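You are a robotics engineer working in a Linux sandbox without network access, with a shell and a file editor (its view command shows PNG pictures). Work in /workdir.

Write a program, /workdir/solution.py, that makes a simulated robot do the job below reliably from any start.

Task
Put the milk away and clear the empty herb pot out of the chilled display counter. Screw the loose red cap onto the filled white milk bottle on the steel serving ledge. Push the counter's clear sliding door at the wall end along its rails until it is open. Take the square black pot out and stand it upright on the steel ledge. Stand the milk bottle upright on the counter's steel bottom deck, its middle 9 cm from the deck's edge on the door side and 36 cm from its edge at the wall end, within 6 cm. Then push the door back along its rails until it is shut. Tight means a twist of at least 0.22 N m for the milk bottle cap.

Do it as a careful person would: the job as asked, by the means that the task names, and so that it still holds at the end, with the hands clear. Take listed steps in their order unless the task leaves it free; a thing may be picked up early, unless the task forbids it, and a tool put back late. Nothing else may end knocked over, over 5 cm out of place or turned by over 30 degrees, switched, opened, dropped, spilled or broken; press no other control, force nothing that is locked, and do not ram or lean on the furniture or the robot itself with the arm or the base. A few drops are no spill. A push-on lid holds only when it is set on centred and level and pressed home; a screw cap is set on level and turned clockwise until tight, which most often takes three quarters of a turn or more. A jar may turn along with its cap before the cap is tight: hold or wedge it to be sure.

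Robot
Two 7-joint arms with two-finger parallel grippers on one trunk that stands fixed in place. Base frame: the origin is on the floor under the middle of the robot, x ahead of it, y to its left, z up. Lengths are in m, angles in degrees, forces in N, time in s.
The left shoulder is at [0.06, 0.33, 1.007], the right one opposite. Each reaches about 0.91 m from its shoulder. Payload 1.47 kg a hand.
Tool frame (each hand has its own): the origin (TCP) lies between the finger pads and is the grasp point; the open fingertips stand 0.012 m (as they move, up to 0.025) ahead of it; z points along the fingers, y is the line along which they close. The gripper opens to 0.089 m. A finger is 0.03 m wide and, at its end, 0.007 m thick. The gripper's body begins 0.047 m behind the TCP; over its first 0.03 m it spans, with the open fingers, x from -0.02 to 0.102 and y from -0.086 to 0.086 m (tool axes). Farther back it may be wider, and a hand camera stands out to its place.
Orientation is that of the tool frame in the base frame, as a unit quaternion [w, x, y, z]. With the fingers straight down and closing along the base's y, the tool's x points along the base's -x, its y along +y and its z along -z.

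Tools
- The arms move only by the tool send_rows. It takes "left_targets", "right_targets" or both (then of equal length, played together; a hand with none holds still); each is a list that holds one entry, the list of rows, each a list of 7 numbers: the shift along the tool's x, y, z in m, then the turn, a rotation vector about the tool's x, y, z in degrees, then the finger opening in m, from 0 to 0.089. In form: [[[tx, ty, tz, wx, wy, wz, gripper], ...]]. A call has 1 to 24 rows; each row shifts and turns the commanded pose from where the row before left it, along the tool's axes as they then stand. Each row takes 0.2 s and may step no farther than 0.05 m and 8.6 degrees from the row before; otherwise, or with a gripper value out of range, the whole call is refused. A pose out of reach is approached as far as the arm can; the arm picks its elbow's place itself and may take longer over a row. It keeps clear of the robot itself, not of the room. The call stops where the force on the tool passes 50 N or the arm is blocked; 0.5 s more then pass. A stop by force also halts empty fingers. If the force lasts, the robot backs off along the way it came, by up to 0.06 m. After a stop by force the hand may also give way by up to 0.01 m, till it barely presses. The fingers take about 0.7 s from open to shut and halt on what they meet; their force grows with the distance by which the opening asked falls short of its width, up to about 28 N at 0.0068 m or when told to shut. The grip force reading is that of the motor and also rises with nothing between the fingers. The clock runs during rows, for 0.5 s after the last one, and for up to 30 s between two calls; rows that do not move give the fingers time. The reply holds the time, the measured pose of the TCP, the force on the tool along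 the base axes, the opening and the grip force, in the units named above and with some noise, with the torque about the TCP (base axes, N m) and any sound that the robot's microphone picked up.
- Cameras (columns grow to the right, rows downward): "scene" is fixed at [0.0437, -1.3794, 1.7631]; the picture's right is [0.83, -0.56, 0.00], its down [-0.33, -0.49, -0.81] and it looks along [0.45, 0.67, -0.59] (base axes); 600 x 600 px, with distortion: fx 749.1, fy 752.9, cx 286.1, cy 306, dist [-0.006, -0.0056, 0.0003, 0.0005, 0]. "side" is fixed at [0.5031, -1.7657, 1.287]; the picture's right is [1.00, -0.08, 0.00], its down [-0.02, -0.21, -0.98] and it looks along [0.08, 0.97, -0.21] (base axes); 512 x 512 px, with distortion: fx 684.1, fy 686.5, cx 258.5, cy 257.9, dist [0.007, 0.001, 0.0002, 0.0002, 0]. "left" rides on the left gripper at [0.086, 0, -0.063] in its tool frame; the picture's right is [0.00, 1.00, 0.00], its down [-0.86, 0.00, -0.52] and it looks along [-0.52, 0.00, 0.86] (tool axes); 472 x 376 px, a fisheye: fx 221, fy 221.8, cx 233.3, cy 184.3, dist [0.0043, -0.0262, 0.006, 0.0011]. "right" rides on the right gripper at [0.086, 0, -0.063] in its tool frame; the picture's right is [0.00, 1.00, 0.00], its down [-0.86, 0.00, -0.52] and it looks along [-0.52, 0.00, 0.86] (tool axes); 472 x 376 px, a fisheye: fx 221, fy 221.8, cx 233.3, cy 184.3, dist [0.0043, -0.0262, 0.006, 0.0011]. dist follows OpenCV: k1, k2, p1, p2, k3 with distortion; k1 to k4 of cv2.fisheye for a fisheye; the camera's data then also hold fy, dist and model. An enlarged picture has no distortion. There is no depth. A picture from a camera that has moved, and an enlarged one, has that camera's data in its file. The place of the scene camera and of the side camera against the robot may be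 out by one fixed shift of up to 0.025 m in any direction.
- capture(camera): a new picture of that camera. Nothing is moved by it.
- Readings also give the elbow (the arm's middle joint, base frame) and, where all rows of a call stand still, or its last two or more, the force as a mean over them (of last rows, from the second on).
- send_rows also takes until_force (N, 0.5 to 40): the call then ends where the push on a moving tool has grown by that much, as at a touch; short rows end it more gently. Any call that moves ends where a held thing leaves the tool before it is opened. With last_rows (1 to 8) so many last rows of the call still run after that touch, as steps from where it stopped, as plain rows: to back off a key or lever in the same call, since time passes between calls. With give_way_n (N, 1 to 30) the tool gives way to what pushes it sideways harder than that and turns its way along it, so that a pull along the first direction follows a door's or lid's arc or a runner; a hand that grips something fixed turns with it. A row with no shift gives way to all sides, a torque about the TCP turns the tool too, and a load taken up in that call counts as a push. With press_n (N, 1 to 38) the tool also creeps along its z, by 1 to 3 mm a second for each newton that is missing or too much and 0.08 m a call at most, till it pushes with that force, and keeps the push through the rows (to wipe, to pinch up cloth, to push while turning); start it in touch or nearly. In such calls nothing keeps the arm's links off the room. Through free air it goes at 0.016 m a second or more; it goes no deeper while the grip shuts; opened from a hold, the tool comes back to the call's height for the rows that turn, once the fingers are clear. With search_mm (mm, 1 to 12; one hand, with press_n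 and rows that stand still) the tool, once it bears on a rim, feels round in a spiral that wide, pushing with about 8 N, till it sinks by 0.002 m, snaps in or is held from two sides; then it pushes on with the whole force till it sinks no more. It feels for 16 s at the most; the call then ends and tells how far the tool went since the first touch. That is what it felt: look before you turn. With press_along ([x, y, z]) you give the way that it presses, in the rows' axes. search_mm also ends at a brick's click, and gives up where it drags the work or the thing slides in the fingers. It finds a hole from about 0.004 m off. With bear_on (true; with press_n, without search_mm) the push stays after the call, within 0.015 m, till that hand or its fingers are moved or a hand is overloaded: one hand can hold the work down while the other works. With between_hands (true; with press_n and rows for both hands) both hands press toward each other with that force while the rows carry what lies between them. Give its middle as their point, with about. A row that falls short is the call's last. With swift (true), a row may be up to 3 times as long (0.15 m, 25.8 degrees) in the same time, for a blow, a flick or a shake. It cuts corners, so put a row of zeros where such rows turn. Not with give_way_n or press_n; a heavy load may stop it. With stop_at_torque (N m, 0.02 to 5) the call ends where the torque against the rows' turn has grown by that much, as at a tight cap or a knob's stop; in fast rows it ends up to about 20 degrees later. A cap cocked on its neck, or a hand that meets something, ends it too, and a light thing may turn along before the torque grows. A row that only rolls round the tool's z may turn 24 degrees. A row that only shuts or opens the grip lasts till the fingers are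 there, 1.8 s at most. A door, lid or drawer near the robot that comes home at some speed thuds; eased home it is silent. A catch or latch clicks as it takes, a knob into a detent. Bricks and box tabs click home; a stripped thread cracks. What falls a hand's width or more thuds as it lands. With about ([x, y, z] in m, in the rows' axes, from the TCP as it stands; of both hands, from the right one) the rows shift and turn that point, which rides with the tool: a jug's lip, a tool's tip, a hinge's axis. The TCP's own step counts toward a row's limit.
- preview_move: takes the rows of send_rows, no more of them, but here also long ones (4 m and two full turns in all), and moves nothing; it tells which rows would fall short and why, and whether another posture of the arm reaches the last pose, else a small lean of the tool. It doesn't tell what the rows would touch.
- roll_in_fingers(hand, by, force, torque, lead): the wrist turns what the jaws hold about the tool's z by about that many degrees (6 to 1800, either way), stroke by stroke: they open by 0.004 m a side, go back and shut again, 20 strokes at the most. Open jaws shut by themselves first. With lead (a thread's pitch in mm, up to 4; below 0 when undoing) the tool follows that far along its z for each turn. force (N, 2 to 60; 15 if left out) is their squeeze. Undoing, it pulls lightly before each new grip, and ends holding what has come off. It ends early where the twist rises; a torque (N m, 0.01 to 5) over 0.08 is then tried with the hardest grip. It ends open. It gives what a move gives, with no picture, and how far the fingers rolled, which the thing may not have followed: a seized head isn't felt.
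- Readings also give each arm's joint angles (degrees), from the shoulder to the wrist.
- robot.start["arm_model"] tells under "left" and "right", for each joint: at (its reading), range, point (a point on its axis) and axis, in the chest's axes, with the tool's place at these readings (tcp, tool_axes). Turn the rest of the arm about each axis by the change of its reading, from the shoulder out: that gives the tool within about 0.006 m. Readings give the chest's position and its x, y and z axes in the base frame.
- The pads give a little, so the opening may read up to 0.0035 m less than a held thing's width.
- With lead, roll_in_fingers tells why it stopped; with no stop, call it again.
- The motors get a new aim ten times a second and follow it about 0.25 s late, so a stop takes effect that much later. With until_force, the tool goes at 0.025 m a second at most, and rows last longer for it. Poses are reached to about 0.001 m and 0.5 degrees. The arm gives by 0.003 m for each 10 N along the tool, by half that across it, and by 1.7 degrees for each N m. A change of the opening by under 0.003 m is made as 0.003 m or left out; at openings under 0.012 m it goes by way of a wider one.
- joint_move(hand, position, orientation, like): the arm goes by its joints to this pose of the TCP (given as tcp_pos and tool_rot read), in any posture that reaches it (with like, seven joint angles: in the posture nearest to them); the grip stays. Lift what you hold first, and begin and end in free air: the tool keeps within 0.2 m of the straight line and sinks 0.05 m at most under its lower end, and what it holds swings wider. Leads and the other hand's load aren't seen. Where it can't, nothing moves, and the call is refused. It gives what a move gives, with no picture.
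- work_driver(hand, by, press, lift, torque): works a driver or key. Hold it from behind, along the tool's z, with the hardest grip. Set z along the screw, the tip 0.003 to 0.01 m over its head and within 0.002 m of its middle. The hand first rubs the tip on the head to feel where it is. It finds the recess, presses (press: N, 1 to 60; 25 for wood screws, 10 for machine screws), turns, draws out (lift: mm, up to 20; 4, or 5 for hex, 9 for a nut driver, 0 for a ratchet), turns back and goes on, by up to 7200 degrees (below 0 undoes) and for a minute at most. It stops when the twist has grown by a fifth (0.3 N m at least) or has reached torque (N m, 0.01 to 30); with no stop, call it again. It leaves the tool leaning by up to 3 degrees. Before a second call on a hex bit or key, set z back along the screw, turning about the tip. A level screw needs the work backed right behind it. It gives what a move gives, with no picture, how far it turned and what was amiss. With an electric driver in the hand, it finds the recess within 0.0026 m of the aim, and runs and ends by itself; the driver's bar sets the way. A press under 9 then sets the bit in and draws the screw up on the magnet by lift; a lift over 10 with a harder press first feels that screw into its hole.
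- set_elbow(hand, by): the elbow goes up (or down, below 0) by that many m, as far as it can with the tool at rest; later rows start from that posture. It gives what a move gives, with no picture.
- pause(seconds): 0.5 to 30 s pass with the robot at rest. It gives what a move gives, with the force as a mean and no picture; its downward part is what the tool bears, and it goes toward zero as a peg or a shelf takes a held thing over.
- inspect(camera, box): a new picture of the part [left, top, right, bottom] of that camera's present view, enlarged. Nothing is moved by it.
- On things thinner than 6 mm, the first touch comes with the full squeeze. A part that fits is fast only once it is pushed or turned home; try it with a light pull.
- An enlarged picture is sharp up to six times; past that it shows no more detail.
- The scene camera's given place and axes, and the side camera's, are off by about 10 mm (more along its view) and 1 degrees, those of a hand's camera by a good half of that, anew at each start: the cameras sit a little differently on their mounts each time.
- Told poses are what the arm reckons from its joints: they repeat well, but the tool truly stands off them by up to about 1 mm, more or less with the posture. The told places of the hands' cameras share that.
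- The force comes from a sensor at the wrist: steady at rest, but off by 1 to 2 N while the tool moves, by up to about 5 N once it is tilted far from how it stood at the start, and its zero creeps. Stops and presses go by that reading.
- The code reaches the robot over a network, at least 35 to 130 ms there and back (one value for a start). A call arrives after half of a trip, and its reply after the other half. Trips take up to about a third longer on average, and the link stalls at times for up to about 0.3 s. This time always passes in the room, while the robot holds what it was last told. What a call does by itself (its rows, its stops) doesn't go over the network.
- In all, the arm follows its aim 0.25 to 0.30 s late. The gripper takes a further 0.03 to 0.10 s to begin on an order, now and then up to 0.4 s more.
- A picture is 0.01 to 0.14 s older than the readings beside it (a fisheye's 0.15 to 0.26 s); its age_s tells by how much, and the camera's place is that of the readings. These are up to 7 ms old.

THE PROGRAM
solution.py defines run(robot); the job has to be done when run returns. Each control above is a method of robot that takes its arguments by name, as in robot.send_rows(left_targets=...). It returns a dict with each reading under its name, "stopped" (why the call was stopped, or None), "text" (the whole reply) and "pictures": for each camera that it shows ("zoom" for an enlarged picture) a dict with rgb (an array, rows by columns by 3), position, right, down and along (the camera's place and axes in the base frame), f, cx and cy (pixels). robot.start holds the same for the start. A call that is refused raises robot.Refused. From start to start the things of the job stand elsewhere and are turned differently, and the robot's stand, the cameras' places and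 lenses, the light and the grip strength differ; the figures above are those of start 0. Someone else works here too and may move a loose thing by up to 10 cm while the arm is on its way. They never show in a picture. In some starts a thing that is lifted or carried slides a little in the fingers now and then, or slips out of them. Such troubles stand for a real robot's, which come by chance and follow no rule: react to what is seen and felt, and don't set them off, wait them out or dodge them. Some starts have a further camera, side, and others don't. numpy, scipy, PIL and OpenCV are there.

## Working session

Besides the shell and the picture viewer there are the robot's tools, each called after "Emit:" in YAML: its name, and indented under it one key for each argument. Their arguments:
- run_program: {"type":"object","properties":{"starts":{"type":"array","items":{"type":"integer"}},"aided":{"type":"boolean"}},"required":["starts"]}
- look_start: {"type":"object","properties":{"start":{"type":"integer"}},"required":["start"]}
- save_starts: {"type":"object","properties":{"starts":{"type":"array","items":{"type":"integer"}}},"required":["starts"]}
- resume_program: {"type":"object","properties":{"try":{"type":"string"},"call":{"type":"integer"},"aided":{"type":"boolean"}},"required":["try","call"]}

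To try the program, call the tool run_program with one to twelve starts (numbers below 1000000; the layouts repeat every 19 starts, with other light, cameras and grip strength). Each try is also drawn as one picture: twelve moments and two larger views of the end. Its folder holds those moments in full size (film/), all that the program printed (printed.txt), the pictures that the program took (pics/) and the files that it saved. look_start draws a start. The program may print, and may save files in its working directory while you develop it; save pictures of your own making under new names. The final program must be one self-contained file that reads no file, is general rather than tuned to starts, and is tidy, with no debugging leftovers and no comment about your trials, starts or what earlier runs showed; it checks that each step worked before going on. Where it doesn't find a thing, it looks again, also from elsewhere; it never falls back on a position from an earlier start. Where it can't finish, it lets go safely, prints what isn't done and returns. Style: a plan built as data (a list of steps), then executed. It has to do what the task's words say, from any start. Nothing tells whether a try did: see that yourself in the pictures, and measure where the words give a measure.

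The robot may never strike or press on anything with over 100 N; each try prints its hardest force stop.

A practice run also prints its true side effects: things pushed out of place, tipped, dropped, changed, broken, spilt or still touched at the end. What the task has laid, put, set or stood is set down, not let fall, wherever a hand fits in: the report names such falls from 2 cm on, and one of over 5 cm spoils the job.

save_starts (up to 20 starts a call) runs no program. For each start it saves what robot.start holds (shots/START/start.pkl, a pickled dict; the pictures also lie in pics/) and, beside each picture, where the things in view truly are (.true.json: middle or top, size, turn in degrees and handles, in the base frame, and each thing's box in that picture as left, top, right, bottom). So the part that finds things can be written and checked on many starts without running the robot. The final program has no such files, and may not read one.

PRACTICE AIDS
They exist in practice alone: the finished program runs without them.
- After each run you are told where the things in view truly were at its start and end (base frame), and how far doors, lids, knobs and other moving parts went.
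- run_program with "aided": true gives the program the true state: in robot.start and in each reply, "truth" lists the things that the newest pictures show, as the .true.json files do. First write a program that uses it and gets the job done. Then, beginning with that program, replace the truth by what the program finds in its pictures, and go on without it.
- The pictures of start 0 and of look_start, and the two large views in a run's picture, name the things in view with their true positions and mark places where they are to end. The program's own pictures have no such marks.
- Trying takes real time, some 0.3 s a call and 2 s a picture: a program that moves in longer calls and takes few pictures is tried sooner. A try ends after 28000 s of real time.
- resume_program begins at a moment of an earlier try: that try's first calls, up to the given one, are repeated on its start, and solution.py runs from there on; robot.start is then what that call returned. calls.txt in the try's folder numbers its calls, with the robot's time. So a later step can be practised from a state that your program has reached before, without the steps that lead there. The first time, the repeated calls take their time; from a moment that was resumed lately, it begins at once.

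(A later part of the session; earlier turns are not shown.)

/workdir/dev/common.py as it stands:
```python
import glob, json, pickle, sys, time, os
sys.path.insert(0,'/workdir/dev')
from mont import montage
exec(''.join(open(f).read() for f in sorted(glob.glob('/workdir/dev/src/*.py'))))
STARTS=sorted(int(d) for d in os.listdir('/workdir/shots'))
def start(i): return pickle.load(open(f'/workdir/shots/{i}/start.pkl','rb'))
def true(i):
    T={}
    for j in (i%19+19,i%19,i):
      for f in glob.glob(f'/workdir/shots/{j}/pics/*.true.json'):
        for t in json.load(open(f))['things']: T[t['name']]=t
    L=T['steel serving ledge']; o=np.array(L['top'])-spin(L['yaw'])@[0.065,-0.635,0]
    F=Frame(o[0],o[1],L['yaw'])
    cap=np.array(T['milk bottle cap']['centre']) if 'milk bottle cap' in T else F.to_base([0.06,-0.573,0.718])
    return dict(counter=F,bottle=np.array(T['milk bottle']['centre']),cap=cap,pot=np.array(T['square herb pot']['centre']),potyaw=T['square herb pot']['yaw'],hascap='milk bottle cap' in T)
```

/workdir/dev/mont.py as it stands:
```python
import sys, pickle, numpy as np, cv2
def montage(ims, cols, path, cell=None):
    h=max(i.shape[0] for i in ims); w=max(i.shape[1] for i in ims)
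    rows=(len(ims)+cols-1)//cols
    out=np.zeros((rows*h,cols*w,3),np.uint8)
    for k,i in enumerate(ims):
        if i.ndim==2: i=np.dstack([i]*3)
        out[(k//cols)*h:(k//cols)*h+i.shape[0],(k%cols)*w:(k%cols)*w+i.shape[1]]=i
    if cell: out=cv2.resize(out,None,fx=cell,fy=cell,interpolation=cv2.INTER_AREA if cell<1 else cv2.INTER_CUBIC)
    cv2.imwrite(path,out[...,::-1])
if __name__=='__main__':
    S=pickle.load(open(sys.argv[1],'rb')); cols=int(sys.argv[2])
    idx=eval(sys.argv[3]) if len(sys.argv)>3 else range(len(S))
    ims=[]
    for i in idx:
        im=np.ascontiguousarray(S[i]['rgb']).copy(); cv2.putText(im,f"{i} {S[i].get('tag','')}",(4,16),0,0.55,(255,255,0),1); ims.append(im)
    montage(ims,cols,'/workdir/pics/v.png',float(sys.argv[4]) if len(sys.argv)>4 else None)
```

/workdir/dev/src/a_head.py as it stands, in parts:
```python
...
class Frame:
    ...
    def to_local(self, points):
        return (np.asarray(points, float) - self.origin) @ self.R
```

View /workdir/pics/v.png

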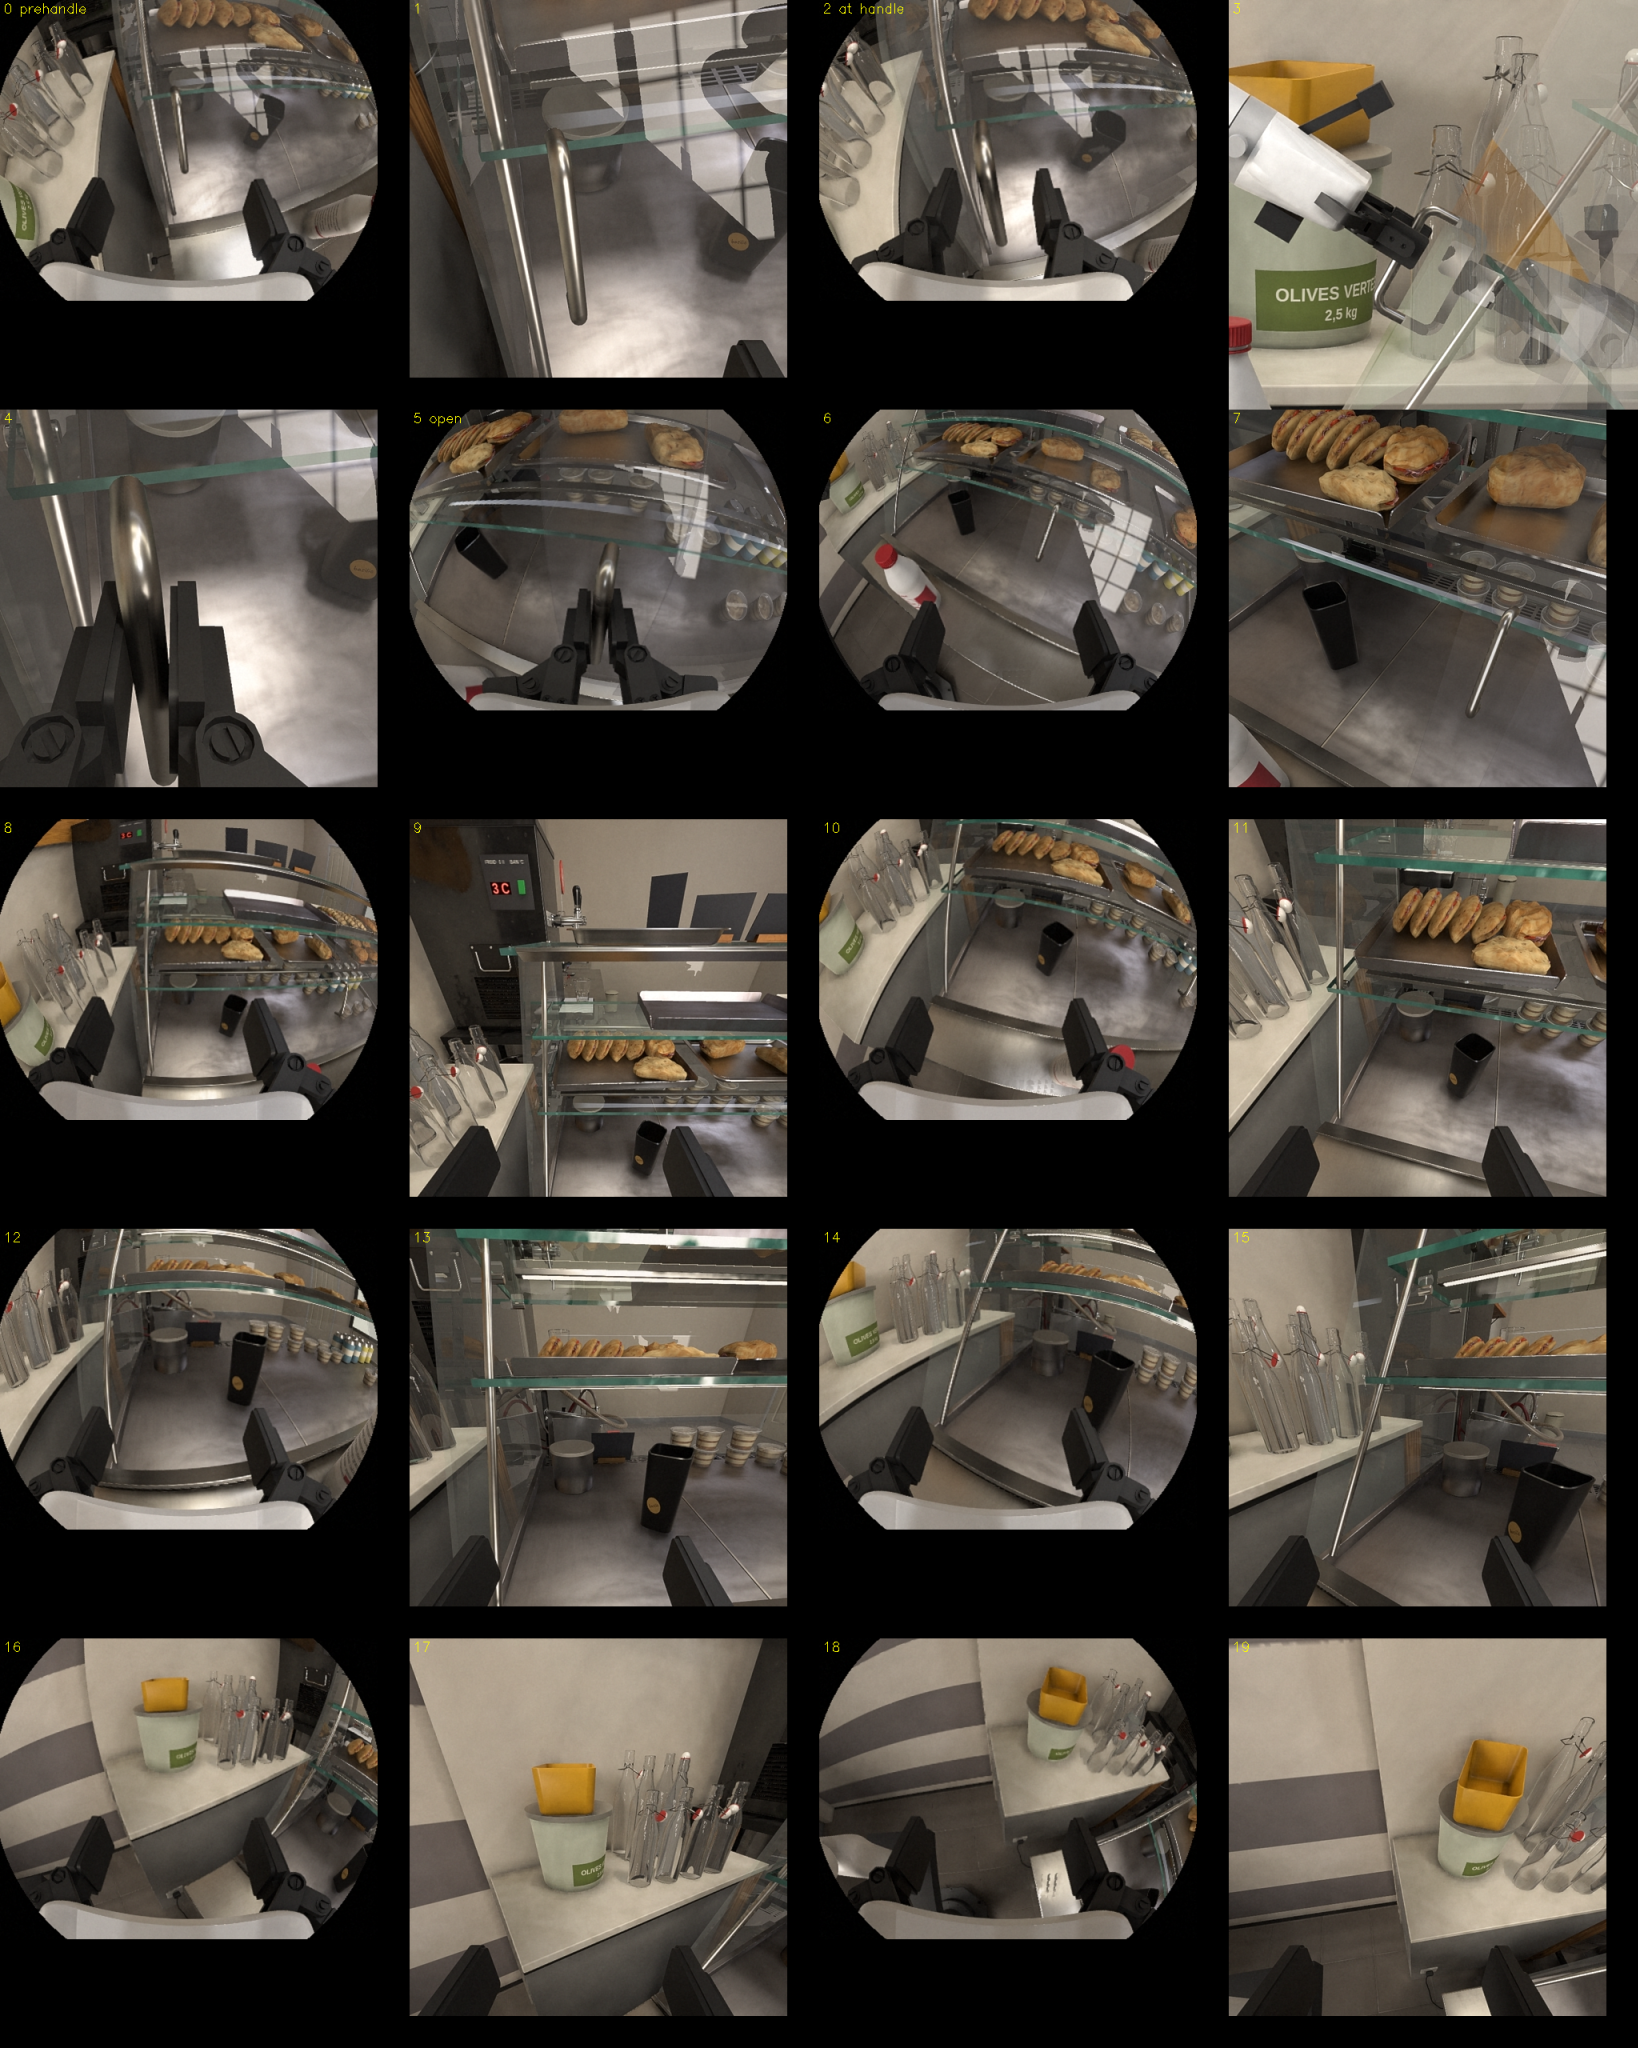

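```bash
cd /workdir && cat > dev/t8.py <<'E'
from common import *
for i in range(19):
    T=true(i); F=T['counter']; s=start(i)
    print(i, np.round(F.origin[:2],3), round(F.yaw,1),'bottle',np.round(F.to_local(T['bottle']),3)[:2],'cap',np.round(F.to_local(T['cap']),3)[:2],'pot',np.round(F.to_local(T['pot']),3)[:2],round(T['potyaw']-F.yaw), 'L',s['left_tcp_pos'],'R',s['right_tcp_pos'],s['chest position'], list(s['pictures']))
E
cd dev && python t8.py; cat ../runs/003_start0/printed.txt | cut -c1-230 | head -80
```

```text
0 [0.49  0.323] 0.0 bottle [ 0.068 -0.366] cap [ 0.06  -0.573] pot [ 0.359 -0.28 ] -123 L [0.3835, 0.0789, 1.1564] R [0.4154, -0.2048, 1.0892] [0.0001, 0.0, 1.0072] ['scene', 'right', 'left', 'side']
1 [0.54  0.372] 0.0 bottle [ 0.088 -0.439] cap [ 0.06  -0.572] pot [ 0.331 -0.196] 11 L [0.3645, 0.1431, 1.0979] R [0.3648, -0.1427, 1.1089] [0.0, -0.0, 1.0072] ['scene', 'right', 'left', 'side']
2 [0.49  0.323] 0.0 bottle [ 0.043 -0.395] cap [ 0.06  -0.573] pot [ 0.271 -0.383] -164 L [0.376, 0.1087, 1.162] R [0.3955, -0.2411, 1.0788] [-0.0001, -0.0001, 1.007] ['scene', 'right', 'left', 'side']
3 [0.49  0.323] 0.0 bottle [ 0.052 -0.361] cap [ 0.06  -0.573] pot [ 0.315 -0.353] -137 L [0.3829, 0.0814, 1.096] R [0.3445, -0.1859, 1.1463] [-0.0001, -0.0, 1.007] ['scene', 'right', 'left', 'side']
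4 [0.49  0.272] 0.0 bottle [ 0.046 -0.39 ] cap [ 0.06  -0.573] pot [ 0.308 -0.419] -176 L [0.3865, 0.063, 1.1277] R [0.3516, -0.3016, 1.1435] [-0.0002, 0.0002, 1.007] ['scene', 'right', 'left', 'side']
5 [0.49  0.372] 0.0 bottle [ 0.093 -0.403] cap [ 0.06  -0.572] pot [ 0.351 -0.245] 178 L [0.3541, 0.1671, 1.1448] R [0.3361, -0.2024, 1.145] [-0.0, 0.0002, 1.0069] ['scene', 'right', 'left', 'side']
6 [0.49  0.272] 0.0 bottle [ 0.082 -0.36 ] cap [ 0.06  -0.573] pot [ 0.27  -0.418] -101 L [0.3787, 0.099, 1.1406] R [0.3173, -0.23, 1.1451] [-0.0, -0.0, 1.007] ['scene', 'right', 'left', 'side']
7 [0.54  0.272] 0.0 bottle [ 0.083 -0.426] cap [ 0.06  -0.572] pot [ 0.263 -0.068] 148 L [0.3852, 0.0717, 1.1483] R [0.439, -0.2504, 1.1323] [-0.0002, 0.0, 1.0069] ['scene', 'right', 'left']
8 [0.49  0.323] 0.0 bottle [ 0.085 -0.421] cap [ 0.06  -0.573] pot [ 0.379 -0.302] -141 L [0.3852, 0.0691, 1.1791] R [0.3459, -0.1842, 1.1167] [-0.0001, 0.0001, 1.007] ['scene', 'right', 'left']
9 [0.49  0.372] 0.0 bottle [ 0.08  -0.349] cap [ 0.06  -0.572] pot [ 0.278 -0.467] -159 L [0.3764, 0.1089, 1.1584] R [0.3573, -0.1602, 1.1195] [0.0, -0.0, 1.007] ['scene', 'right', 'left', 'side']
10 [0.49  0.372] 0.0 bottle [ 0.045 -0.471] cap [ 0.06  -0.572] pot [ 0.349 -0.201] -69 L [0.3644, 0.1436, 1.1251] R [0.4259, -0.2723, 1.139] [-0.0001, -0.0, 1.0071] ['scene', 'right', 'left', 'side']
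11 [0.49  0.272] 0.0 bottle [ 0.055 -0.397] cap [ 0.06  -0.572] pot [ 0.328 -0.401] 66 L [0.3805, 0.0918, 1.1633] R [0.4103, -0.3421, 1.0821] [0.0001, -0.0001, 1.0071] ['scene', 'right', 'left', 'side']
12 [0.49  0.372] 0.0 bottle [ 0.033 -0.47 ] cap [ 0.06  -0.573] pot [ 0.284 -0.243] -18 L [0.3792, 0.0974, 1.1347] R [0.3479, -0.1798, 1.1776] [-0.0001, 0.0001, 1.0071] ['scene', 'right', 'left', 'side']
13 [0.154 0.539] 45.0 bottle [ 0.059 -0.484] cap [ 0.06  -0.573] pot [ 0.416 -0.334] -93 L [0.3603, 0.5299, 1.0922] R [0.3911, 0.0036, 1.1411] [0.0, -0.0003, 1.0069] ['scene', 'right', 'left', 'side']
14 [0.49  0.372] 0.0 bottle [ 0.053 -0.46 ] cap [ 0.06  -0.573] pot [ 0.253 -0.398] -105 L [0.3681, 0.1342, 1.0753] R [0.3491, -0.1776, 1.1599] [0.0001, 0.0, 1.0071] ['scene', 'right', 'left', 'side']
15 [0.49  0.372] 0.0 bottle [ 0.074 -0.461] cap [ 0.06  -0.573] pot [ 0.367 -0.295] 97 L [0.3616, 0.1505, 1.1496] R [0.332, -0.2072, 1.1769] [-0.0002, -0.0002, 1.007] ['scene', 'right', 'left', 'side']
16 [0.49  0.323] 0.0 bottle [ 0.066 -0.363] cap [ 0.06  -0.573] pot [ 0.353 -0.076] 141 L [0.3755, 0.1116, 1.1243] R [0.3509, -0.1745, 1.1662] [-0.0001, -0.0, 1.0068] ['scene', 'right', 'left', 'side']
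17 [0.49  0.323] 0.0 bottle [ 0.037 -0.446] cap [ 0.06  -0.573] pot [ 0.266 -0.336] 119 L [0.3789, 0.0984, 1.1236] R [0.3778, -0.2681, 1.0876] [-0.0001, -0.0001, 1.0071] ['scene', 'right', 'left', 'side']
18 [0.49  0.323] 0.0 bottle [ 0.091 -0.465] cap [ 0.06  -0.573] pot [ 0.288 -0.249] 24 L [0.3819, 0.0854, 1.1232] R [0.3309, -0.2099, 1.1508] [0.0, 0.0001, 1.0068] ['scene', 'right', 'left', 'side']
t=1.9 right -> [ 0.3  -0.4   1.15] err [-0.8  0.5 -0.8] 0.3deg F [0.4, 0.1, -0.1] T [-0.01, 0.07, 0.0] w 0.0889 q [63.2, -61.9, -31.6, 117.9, -31.0, 116.0, -147.9] stop None pics []
t=4.8 left -> [ 0.524 -0.103  1.05 ] err [0.5 0.2 1.3] 0.0deg F [0.2, 0.1, 0.3] T [-0.03, 0.01, 0.0] w 0.0889 q [40.5, 37.2, 4.9, 50.8, -2.9, 92.0, -135.8] stop None pics []
t=8.3 left -> [ 0.524 -0.103  1.08 ] err [ 0.   0.2 -0.1] 0.3deg F [-0.3, 0.5, -0.3] T [-0.07, -0.04, 0.0] w 0.0889 q [45.7, 41.6, -6.5, 38.7, 4.3, 99.7, -48.5] stop None pics []
t=12.6 left -> [ 0.524 -0.103  1.02 ] err [-0.2 -0.1 -0.5] 0.3deg F [-0.3, 0.0, -0.5] T [-0.02, -0.04, 0.0] w 0.0889 q [55.5, 36.8, -21.8, 58.9, 13.1, 86.7, 36.8] stop None pics []
t=16.1 left -> [ 0.5238 -0.1031  1.0195] err [ 0.1  0.3 -0.4] 0.3deg F [-0.3, 0.5, 0.2] T [-0.08, -0.04, -0.01] w 0.0889 q [48.1, 35.3, -8.6, 59.5, 4.9, 85.6, -49.3] stop None pics []
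t=19.2 left -> [0.3  0.3  1.15] err [-0.8 -0.5 -1.9] 0.6deg F [-0.3, -0.1, -0.1] T [0.01, -0.04, -0.02] w 0.0889 q [46.8, -47.4, -20.2, 121.5, -14.6, 103.5, -150.6] stop None pics []
t=22.0 right -> [ 0.524 -0.103  1.05 ] err [ 0.7  0.5 -0.3] 0.5deg F [0.6, -0.2, 0.0] T [0.03, 0.07, 0.0] w 0.0889 q [87.6, 19.5, -72.7, 93.6, 18.3, 80.9, -167.1] stop None pics []
t=25.5 right -> [ 0.524 -0.103  1.08 ] err [-0.7 -0.3  0. ] 0.4deg F [-0.3, 0.2, 0.2] T [-0.03, -0.05, 0.0] w 0.0889 q [91.1, 32.9, -89.1, 87.6, 33.2, 91.5, -86.7] stop None pics []
t=29.1 right -> [ 0.524 -0.103  1.02 ] err [-0.2 -1.1  1.1] 0.2deg F [0.2, -0.2, 0.1] T [0.03, 0.03, 0.01] w 0.0889 q [91.5, 52.8, -100.0, 95.2, 51.8, 94.7, -8.9] stop None pics []
t=32.5 right -> [ 0.5238 -0.1041  1.0211] err [-0.2  0.4 -0.3] 0.3deg F [-0.2, -0.1, 0.2] T [0.02, -0.02, 0.0] w 0.0889 q [93.4, 36.3, -88.7, 96.6, 36.4, 84.2, -89.7] stop None pics []
t=37.0 J left -> [0.4812 0.0486 0.9505] got [0.4811, 0.0484, 0.9503] q [50.8, -3.5, -27.2, 152.8, 148.5, 57.5, -166.2] like {'like': [59.3353731100931, -3.7803067089314104, -35.79997211134158, 152.82434421349714, 148.5713002497917
t=40.5 right -> [ 0.45 -0.33  1.05] err [-0.5  0.4 -1.7] 0.2deg F [-0.3, -0.4, 0.5] T [0.05, -0.03, 0.0] w 0.0889 q [83.3, -47.7, -57.7, 118.4, -38.6, 91.4, -144.8] stop None pics []
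t=42.0 left -> [0.4812 0.0486 0.8005] err [-0.4 -0.2  0. ] 0.5deg F [-0.3, -0.2, -0.1] T [0.02, -0.01, 0.0] w 0.0889 q [52.2, 33.1, -26.6, 149.1, 159.1, 89.4, -166.3] stop None pics []
t=44.6 left -> [ 0.558 -0.043  0.79 ] err [-0.1 -0.4  0. ] 0.4deg F [-0.6, 0.5, -0.1] T [0.01, -0.03, -0.01] w 0.0889 q [52.6, 42.7, -21.3, 126.2, 165.1, 75.9, -163.0] stop None pics []
t=46.3 left -> [ 0.5579 -0.0434  0.79  ] err [0.2 0.3 0.3] 0.2deg F [-0.1, 0.4, 0.1] T [-0.08, -0.12, -0.07] w 0.0767 q [52.5, 42.6, -21.3, 126.2, 165.1, 75.8, -162.8] stop None pics []
t=48.9 right -> [ 0.55  -0.25   0.798] err [-0.3  0.7  0.2] 0.3deg F [0.7, 0.3, -0.1] T [-0.05, 0.1, 0.0] w 0.0698 q [125.0, -50.5, -107.4, 117.6, -58.1, 60.2, -132.4] stop None pics []
t=50.8 right -> [ 0.55  -0.25   0.733] err [0.6 0.4 0.1] 0.6deg F [0.2, -0.1, 0.1] T [0.01, 0.03, -0.01] w 0.0698 q [129.4, -56.4, -115.7, 117.1, -66.1, 54.6, -129.4] stop None pics []
t=52.7 right -> [ 0.5506 -0.2496  0.7331] err [ 0.4 -0.4  1. ] 0.3deg F [0.5, -1.0, 2.3] T [-0.03, 0.01, 0.01] w 0.041 q [129.6, -56.2, -115.6, 117.0, -66.1, 54.8, -129.2] stop None pics []
time: 52.7
left_tcp_pos: [0.558, -0.043, 0.7902]
left_tool_rot: [0.287, 0.667, -0.313, 0.612]
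left_ft_force: [-0.6, 0.9, 0.6]
left_mean force: [-0.32, 0.59, 0.29]
left_ft_torque: [0.18, 0.12, -0.04]
left_width: 0.0767
left_finger_force: 28.1
left_joint angles: [52.5, 42.6, -21.3, 126.2, 165.1, 75.9, -162.9]
left_elbow: [0.2181, 0.1561, 1.1899]
right_tcp_pos: [0.551, -0.25, 0.7341]
right_tool_rot: [0.002, -0.003, 1.0, 0.002]
right_ft_force: [0.5, -1.0, 2.3]
right_mean force: [0.2, -0.87, 1.81]
right_ft_torque: [-0.03, 0.01, 0.01]
right_width: 0.041
right_finger_force: 28.3
right_joint angles: [129.6, -56.2, -115.6, 117.0, -66.1, 54.8, -129.2]
right_elbow: [0.2599, -0.4969, 1.1511]
right joints allow a turn about the tool's z of: [330.0, -50.0]
chest position: [0.0001, 0.0, 1.0072]
chest axes: [[1.0, 0.0, 0.0], [0.0, 1.0, 0.0], [0.0, 0.0, 1.0]]
t=55.1 right -> [ 0.55 -0.25  0.98] err [-0.4  0.  -0.9] 0.3deg F [0.1, 0.4, 0.0] T [-0.06, 0.02, 0.0] w 0.041 q [115.6, -41.1, -86.5, 106.6, -41.6, 79.8, -140.5] stop None pics []
t=57.2 right -> [ 0.558 -0.043  0.975] err [ 0.7 -0.7 -1.1] 0.4deg F [0.7, 0.0, 0.1] T [-0.01, 0.09, -0.01] w 0.041 q [158.0, -44.3, -103.7, 86.8, -43.5, 83.1, -123.8] stop None pics []
t=59.0 right -> [ 0.558 -0.043  0.935] err [ 0.1  0.5 29.2] 0.4deg F [0.3, -0.3, 0.9] T [0.01, 0.03, -0.01] w 0.041 q [158.2, -44.2, -104.8, 88.0, -43.3, 81.4, -123.8] stop stopped in row 5 (right hand): the force on the tool chan
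time: 59.0
left_tcp_pos: [0.558, -0.043, 0.7902]
left_tool_rot: [0.287, 0.667, -0.313, 0.612]
left_ft_force: [0.1, 0.0, 0.2]
left_ft_torque: [0.04, -0.02, -0.01]
left_width: 0.0767
left_finger_force: 27.6
left_joint angles: [52.5, 42.6, -21.3, 126.2, 165.1, 75.9, -162.9]
left_elbow: [0.2181, 0.1561, 1.1899]
right_tcp_pos: [0.5581, -0.0425, 0.9642]
right_tool_rot: [0.001, 0.001, 1.0, -0.003]
right_ft_force: [0.3, -0.3, 0.9]
right_ft_torque: [0.01, 0.03, -0.01]
right_width: 0.041
right_finger_force: 28.0
right_joint angles: [158.2, -44.2, -104.8, 88.0, -43.3, 81.4, -123.8]
right_elbow: [0.2771, -0.362, 1.208]
right joints allow a turn about the tool's z of: [310.0, -60.0]
chest position: [0.0001, 0.0, 1.0072]
chest axes: [[1.0, 0.0, 0.0], [0.0, 1.0, 0.0], [0.0, 0.0, 1.0]]
stopped in row 5 (right hand): the force on the tool changed by as much as was asked; the commanded pose now lies on the row's line, as far along as the tool got
61.2 None [0.5582, -0.043, 0.9547] [1.2, -0.9, 1.3] [0.0, -0.02, 0.01] [0.0, -0.07, 0.04] 0.041 -90.1 []
63.1 None [0.5581, -0.0427, 0.9543] [0.1, -2.1, 5.2] [-0.11, 0.04, 0.02] [-0.06, 0.02, 0.05] 0.041 -56.3 []
65.0 None [0.5577, -0.043, 0.9539] [-0.2, -2.7, 5.5] [0.0, 0.09, 0.04] [-0.05, 0.06, 0.02] 0.041 -22.7 []
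66.8 None [0.5575, -0.0429, 0.9534] [-1.1, -2.5, 7.3] [-0.17, 0.24, 0.04] [0.05, 0.04, -0.05] 0.041 11.3 []
68.7 None [0.557, -0.0427, 0.9527] [-0.6, -2.2, 5.3] [-0.12, 0.12, 0.03] [0.02, 0.06, -0.08] 0.041 45.7 []
70.6 None [0.5575, -0.0419, 0.9524] [-1.3, -1.2, 5.5] [-0.06, 0.06, 0.04] [0.0, 0.1, -0.05] 0.041 80.0 []
72.5 None [0.5576, -0.0422, 0.9519] [-0.4, -0.3, 5.3] [-0.14, -0.05, 0.04] [0.04, 0.13, -0.12] 0.041 114.5 []
74.3 None [0.5581, -0.0423, 0.9518] [0.2, -2.0, 6.1] [-0.21, -0.02, 0.24] [0.08, 0.07, -0.22] 0.041 149.5 []
```

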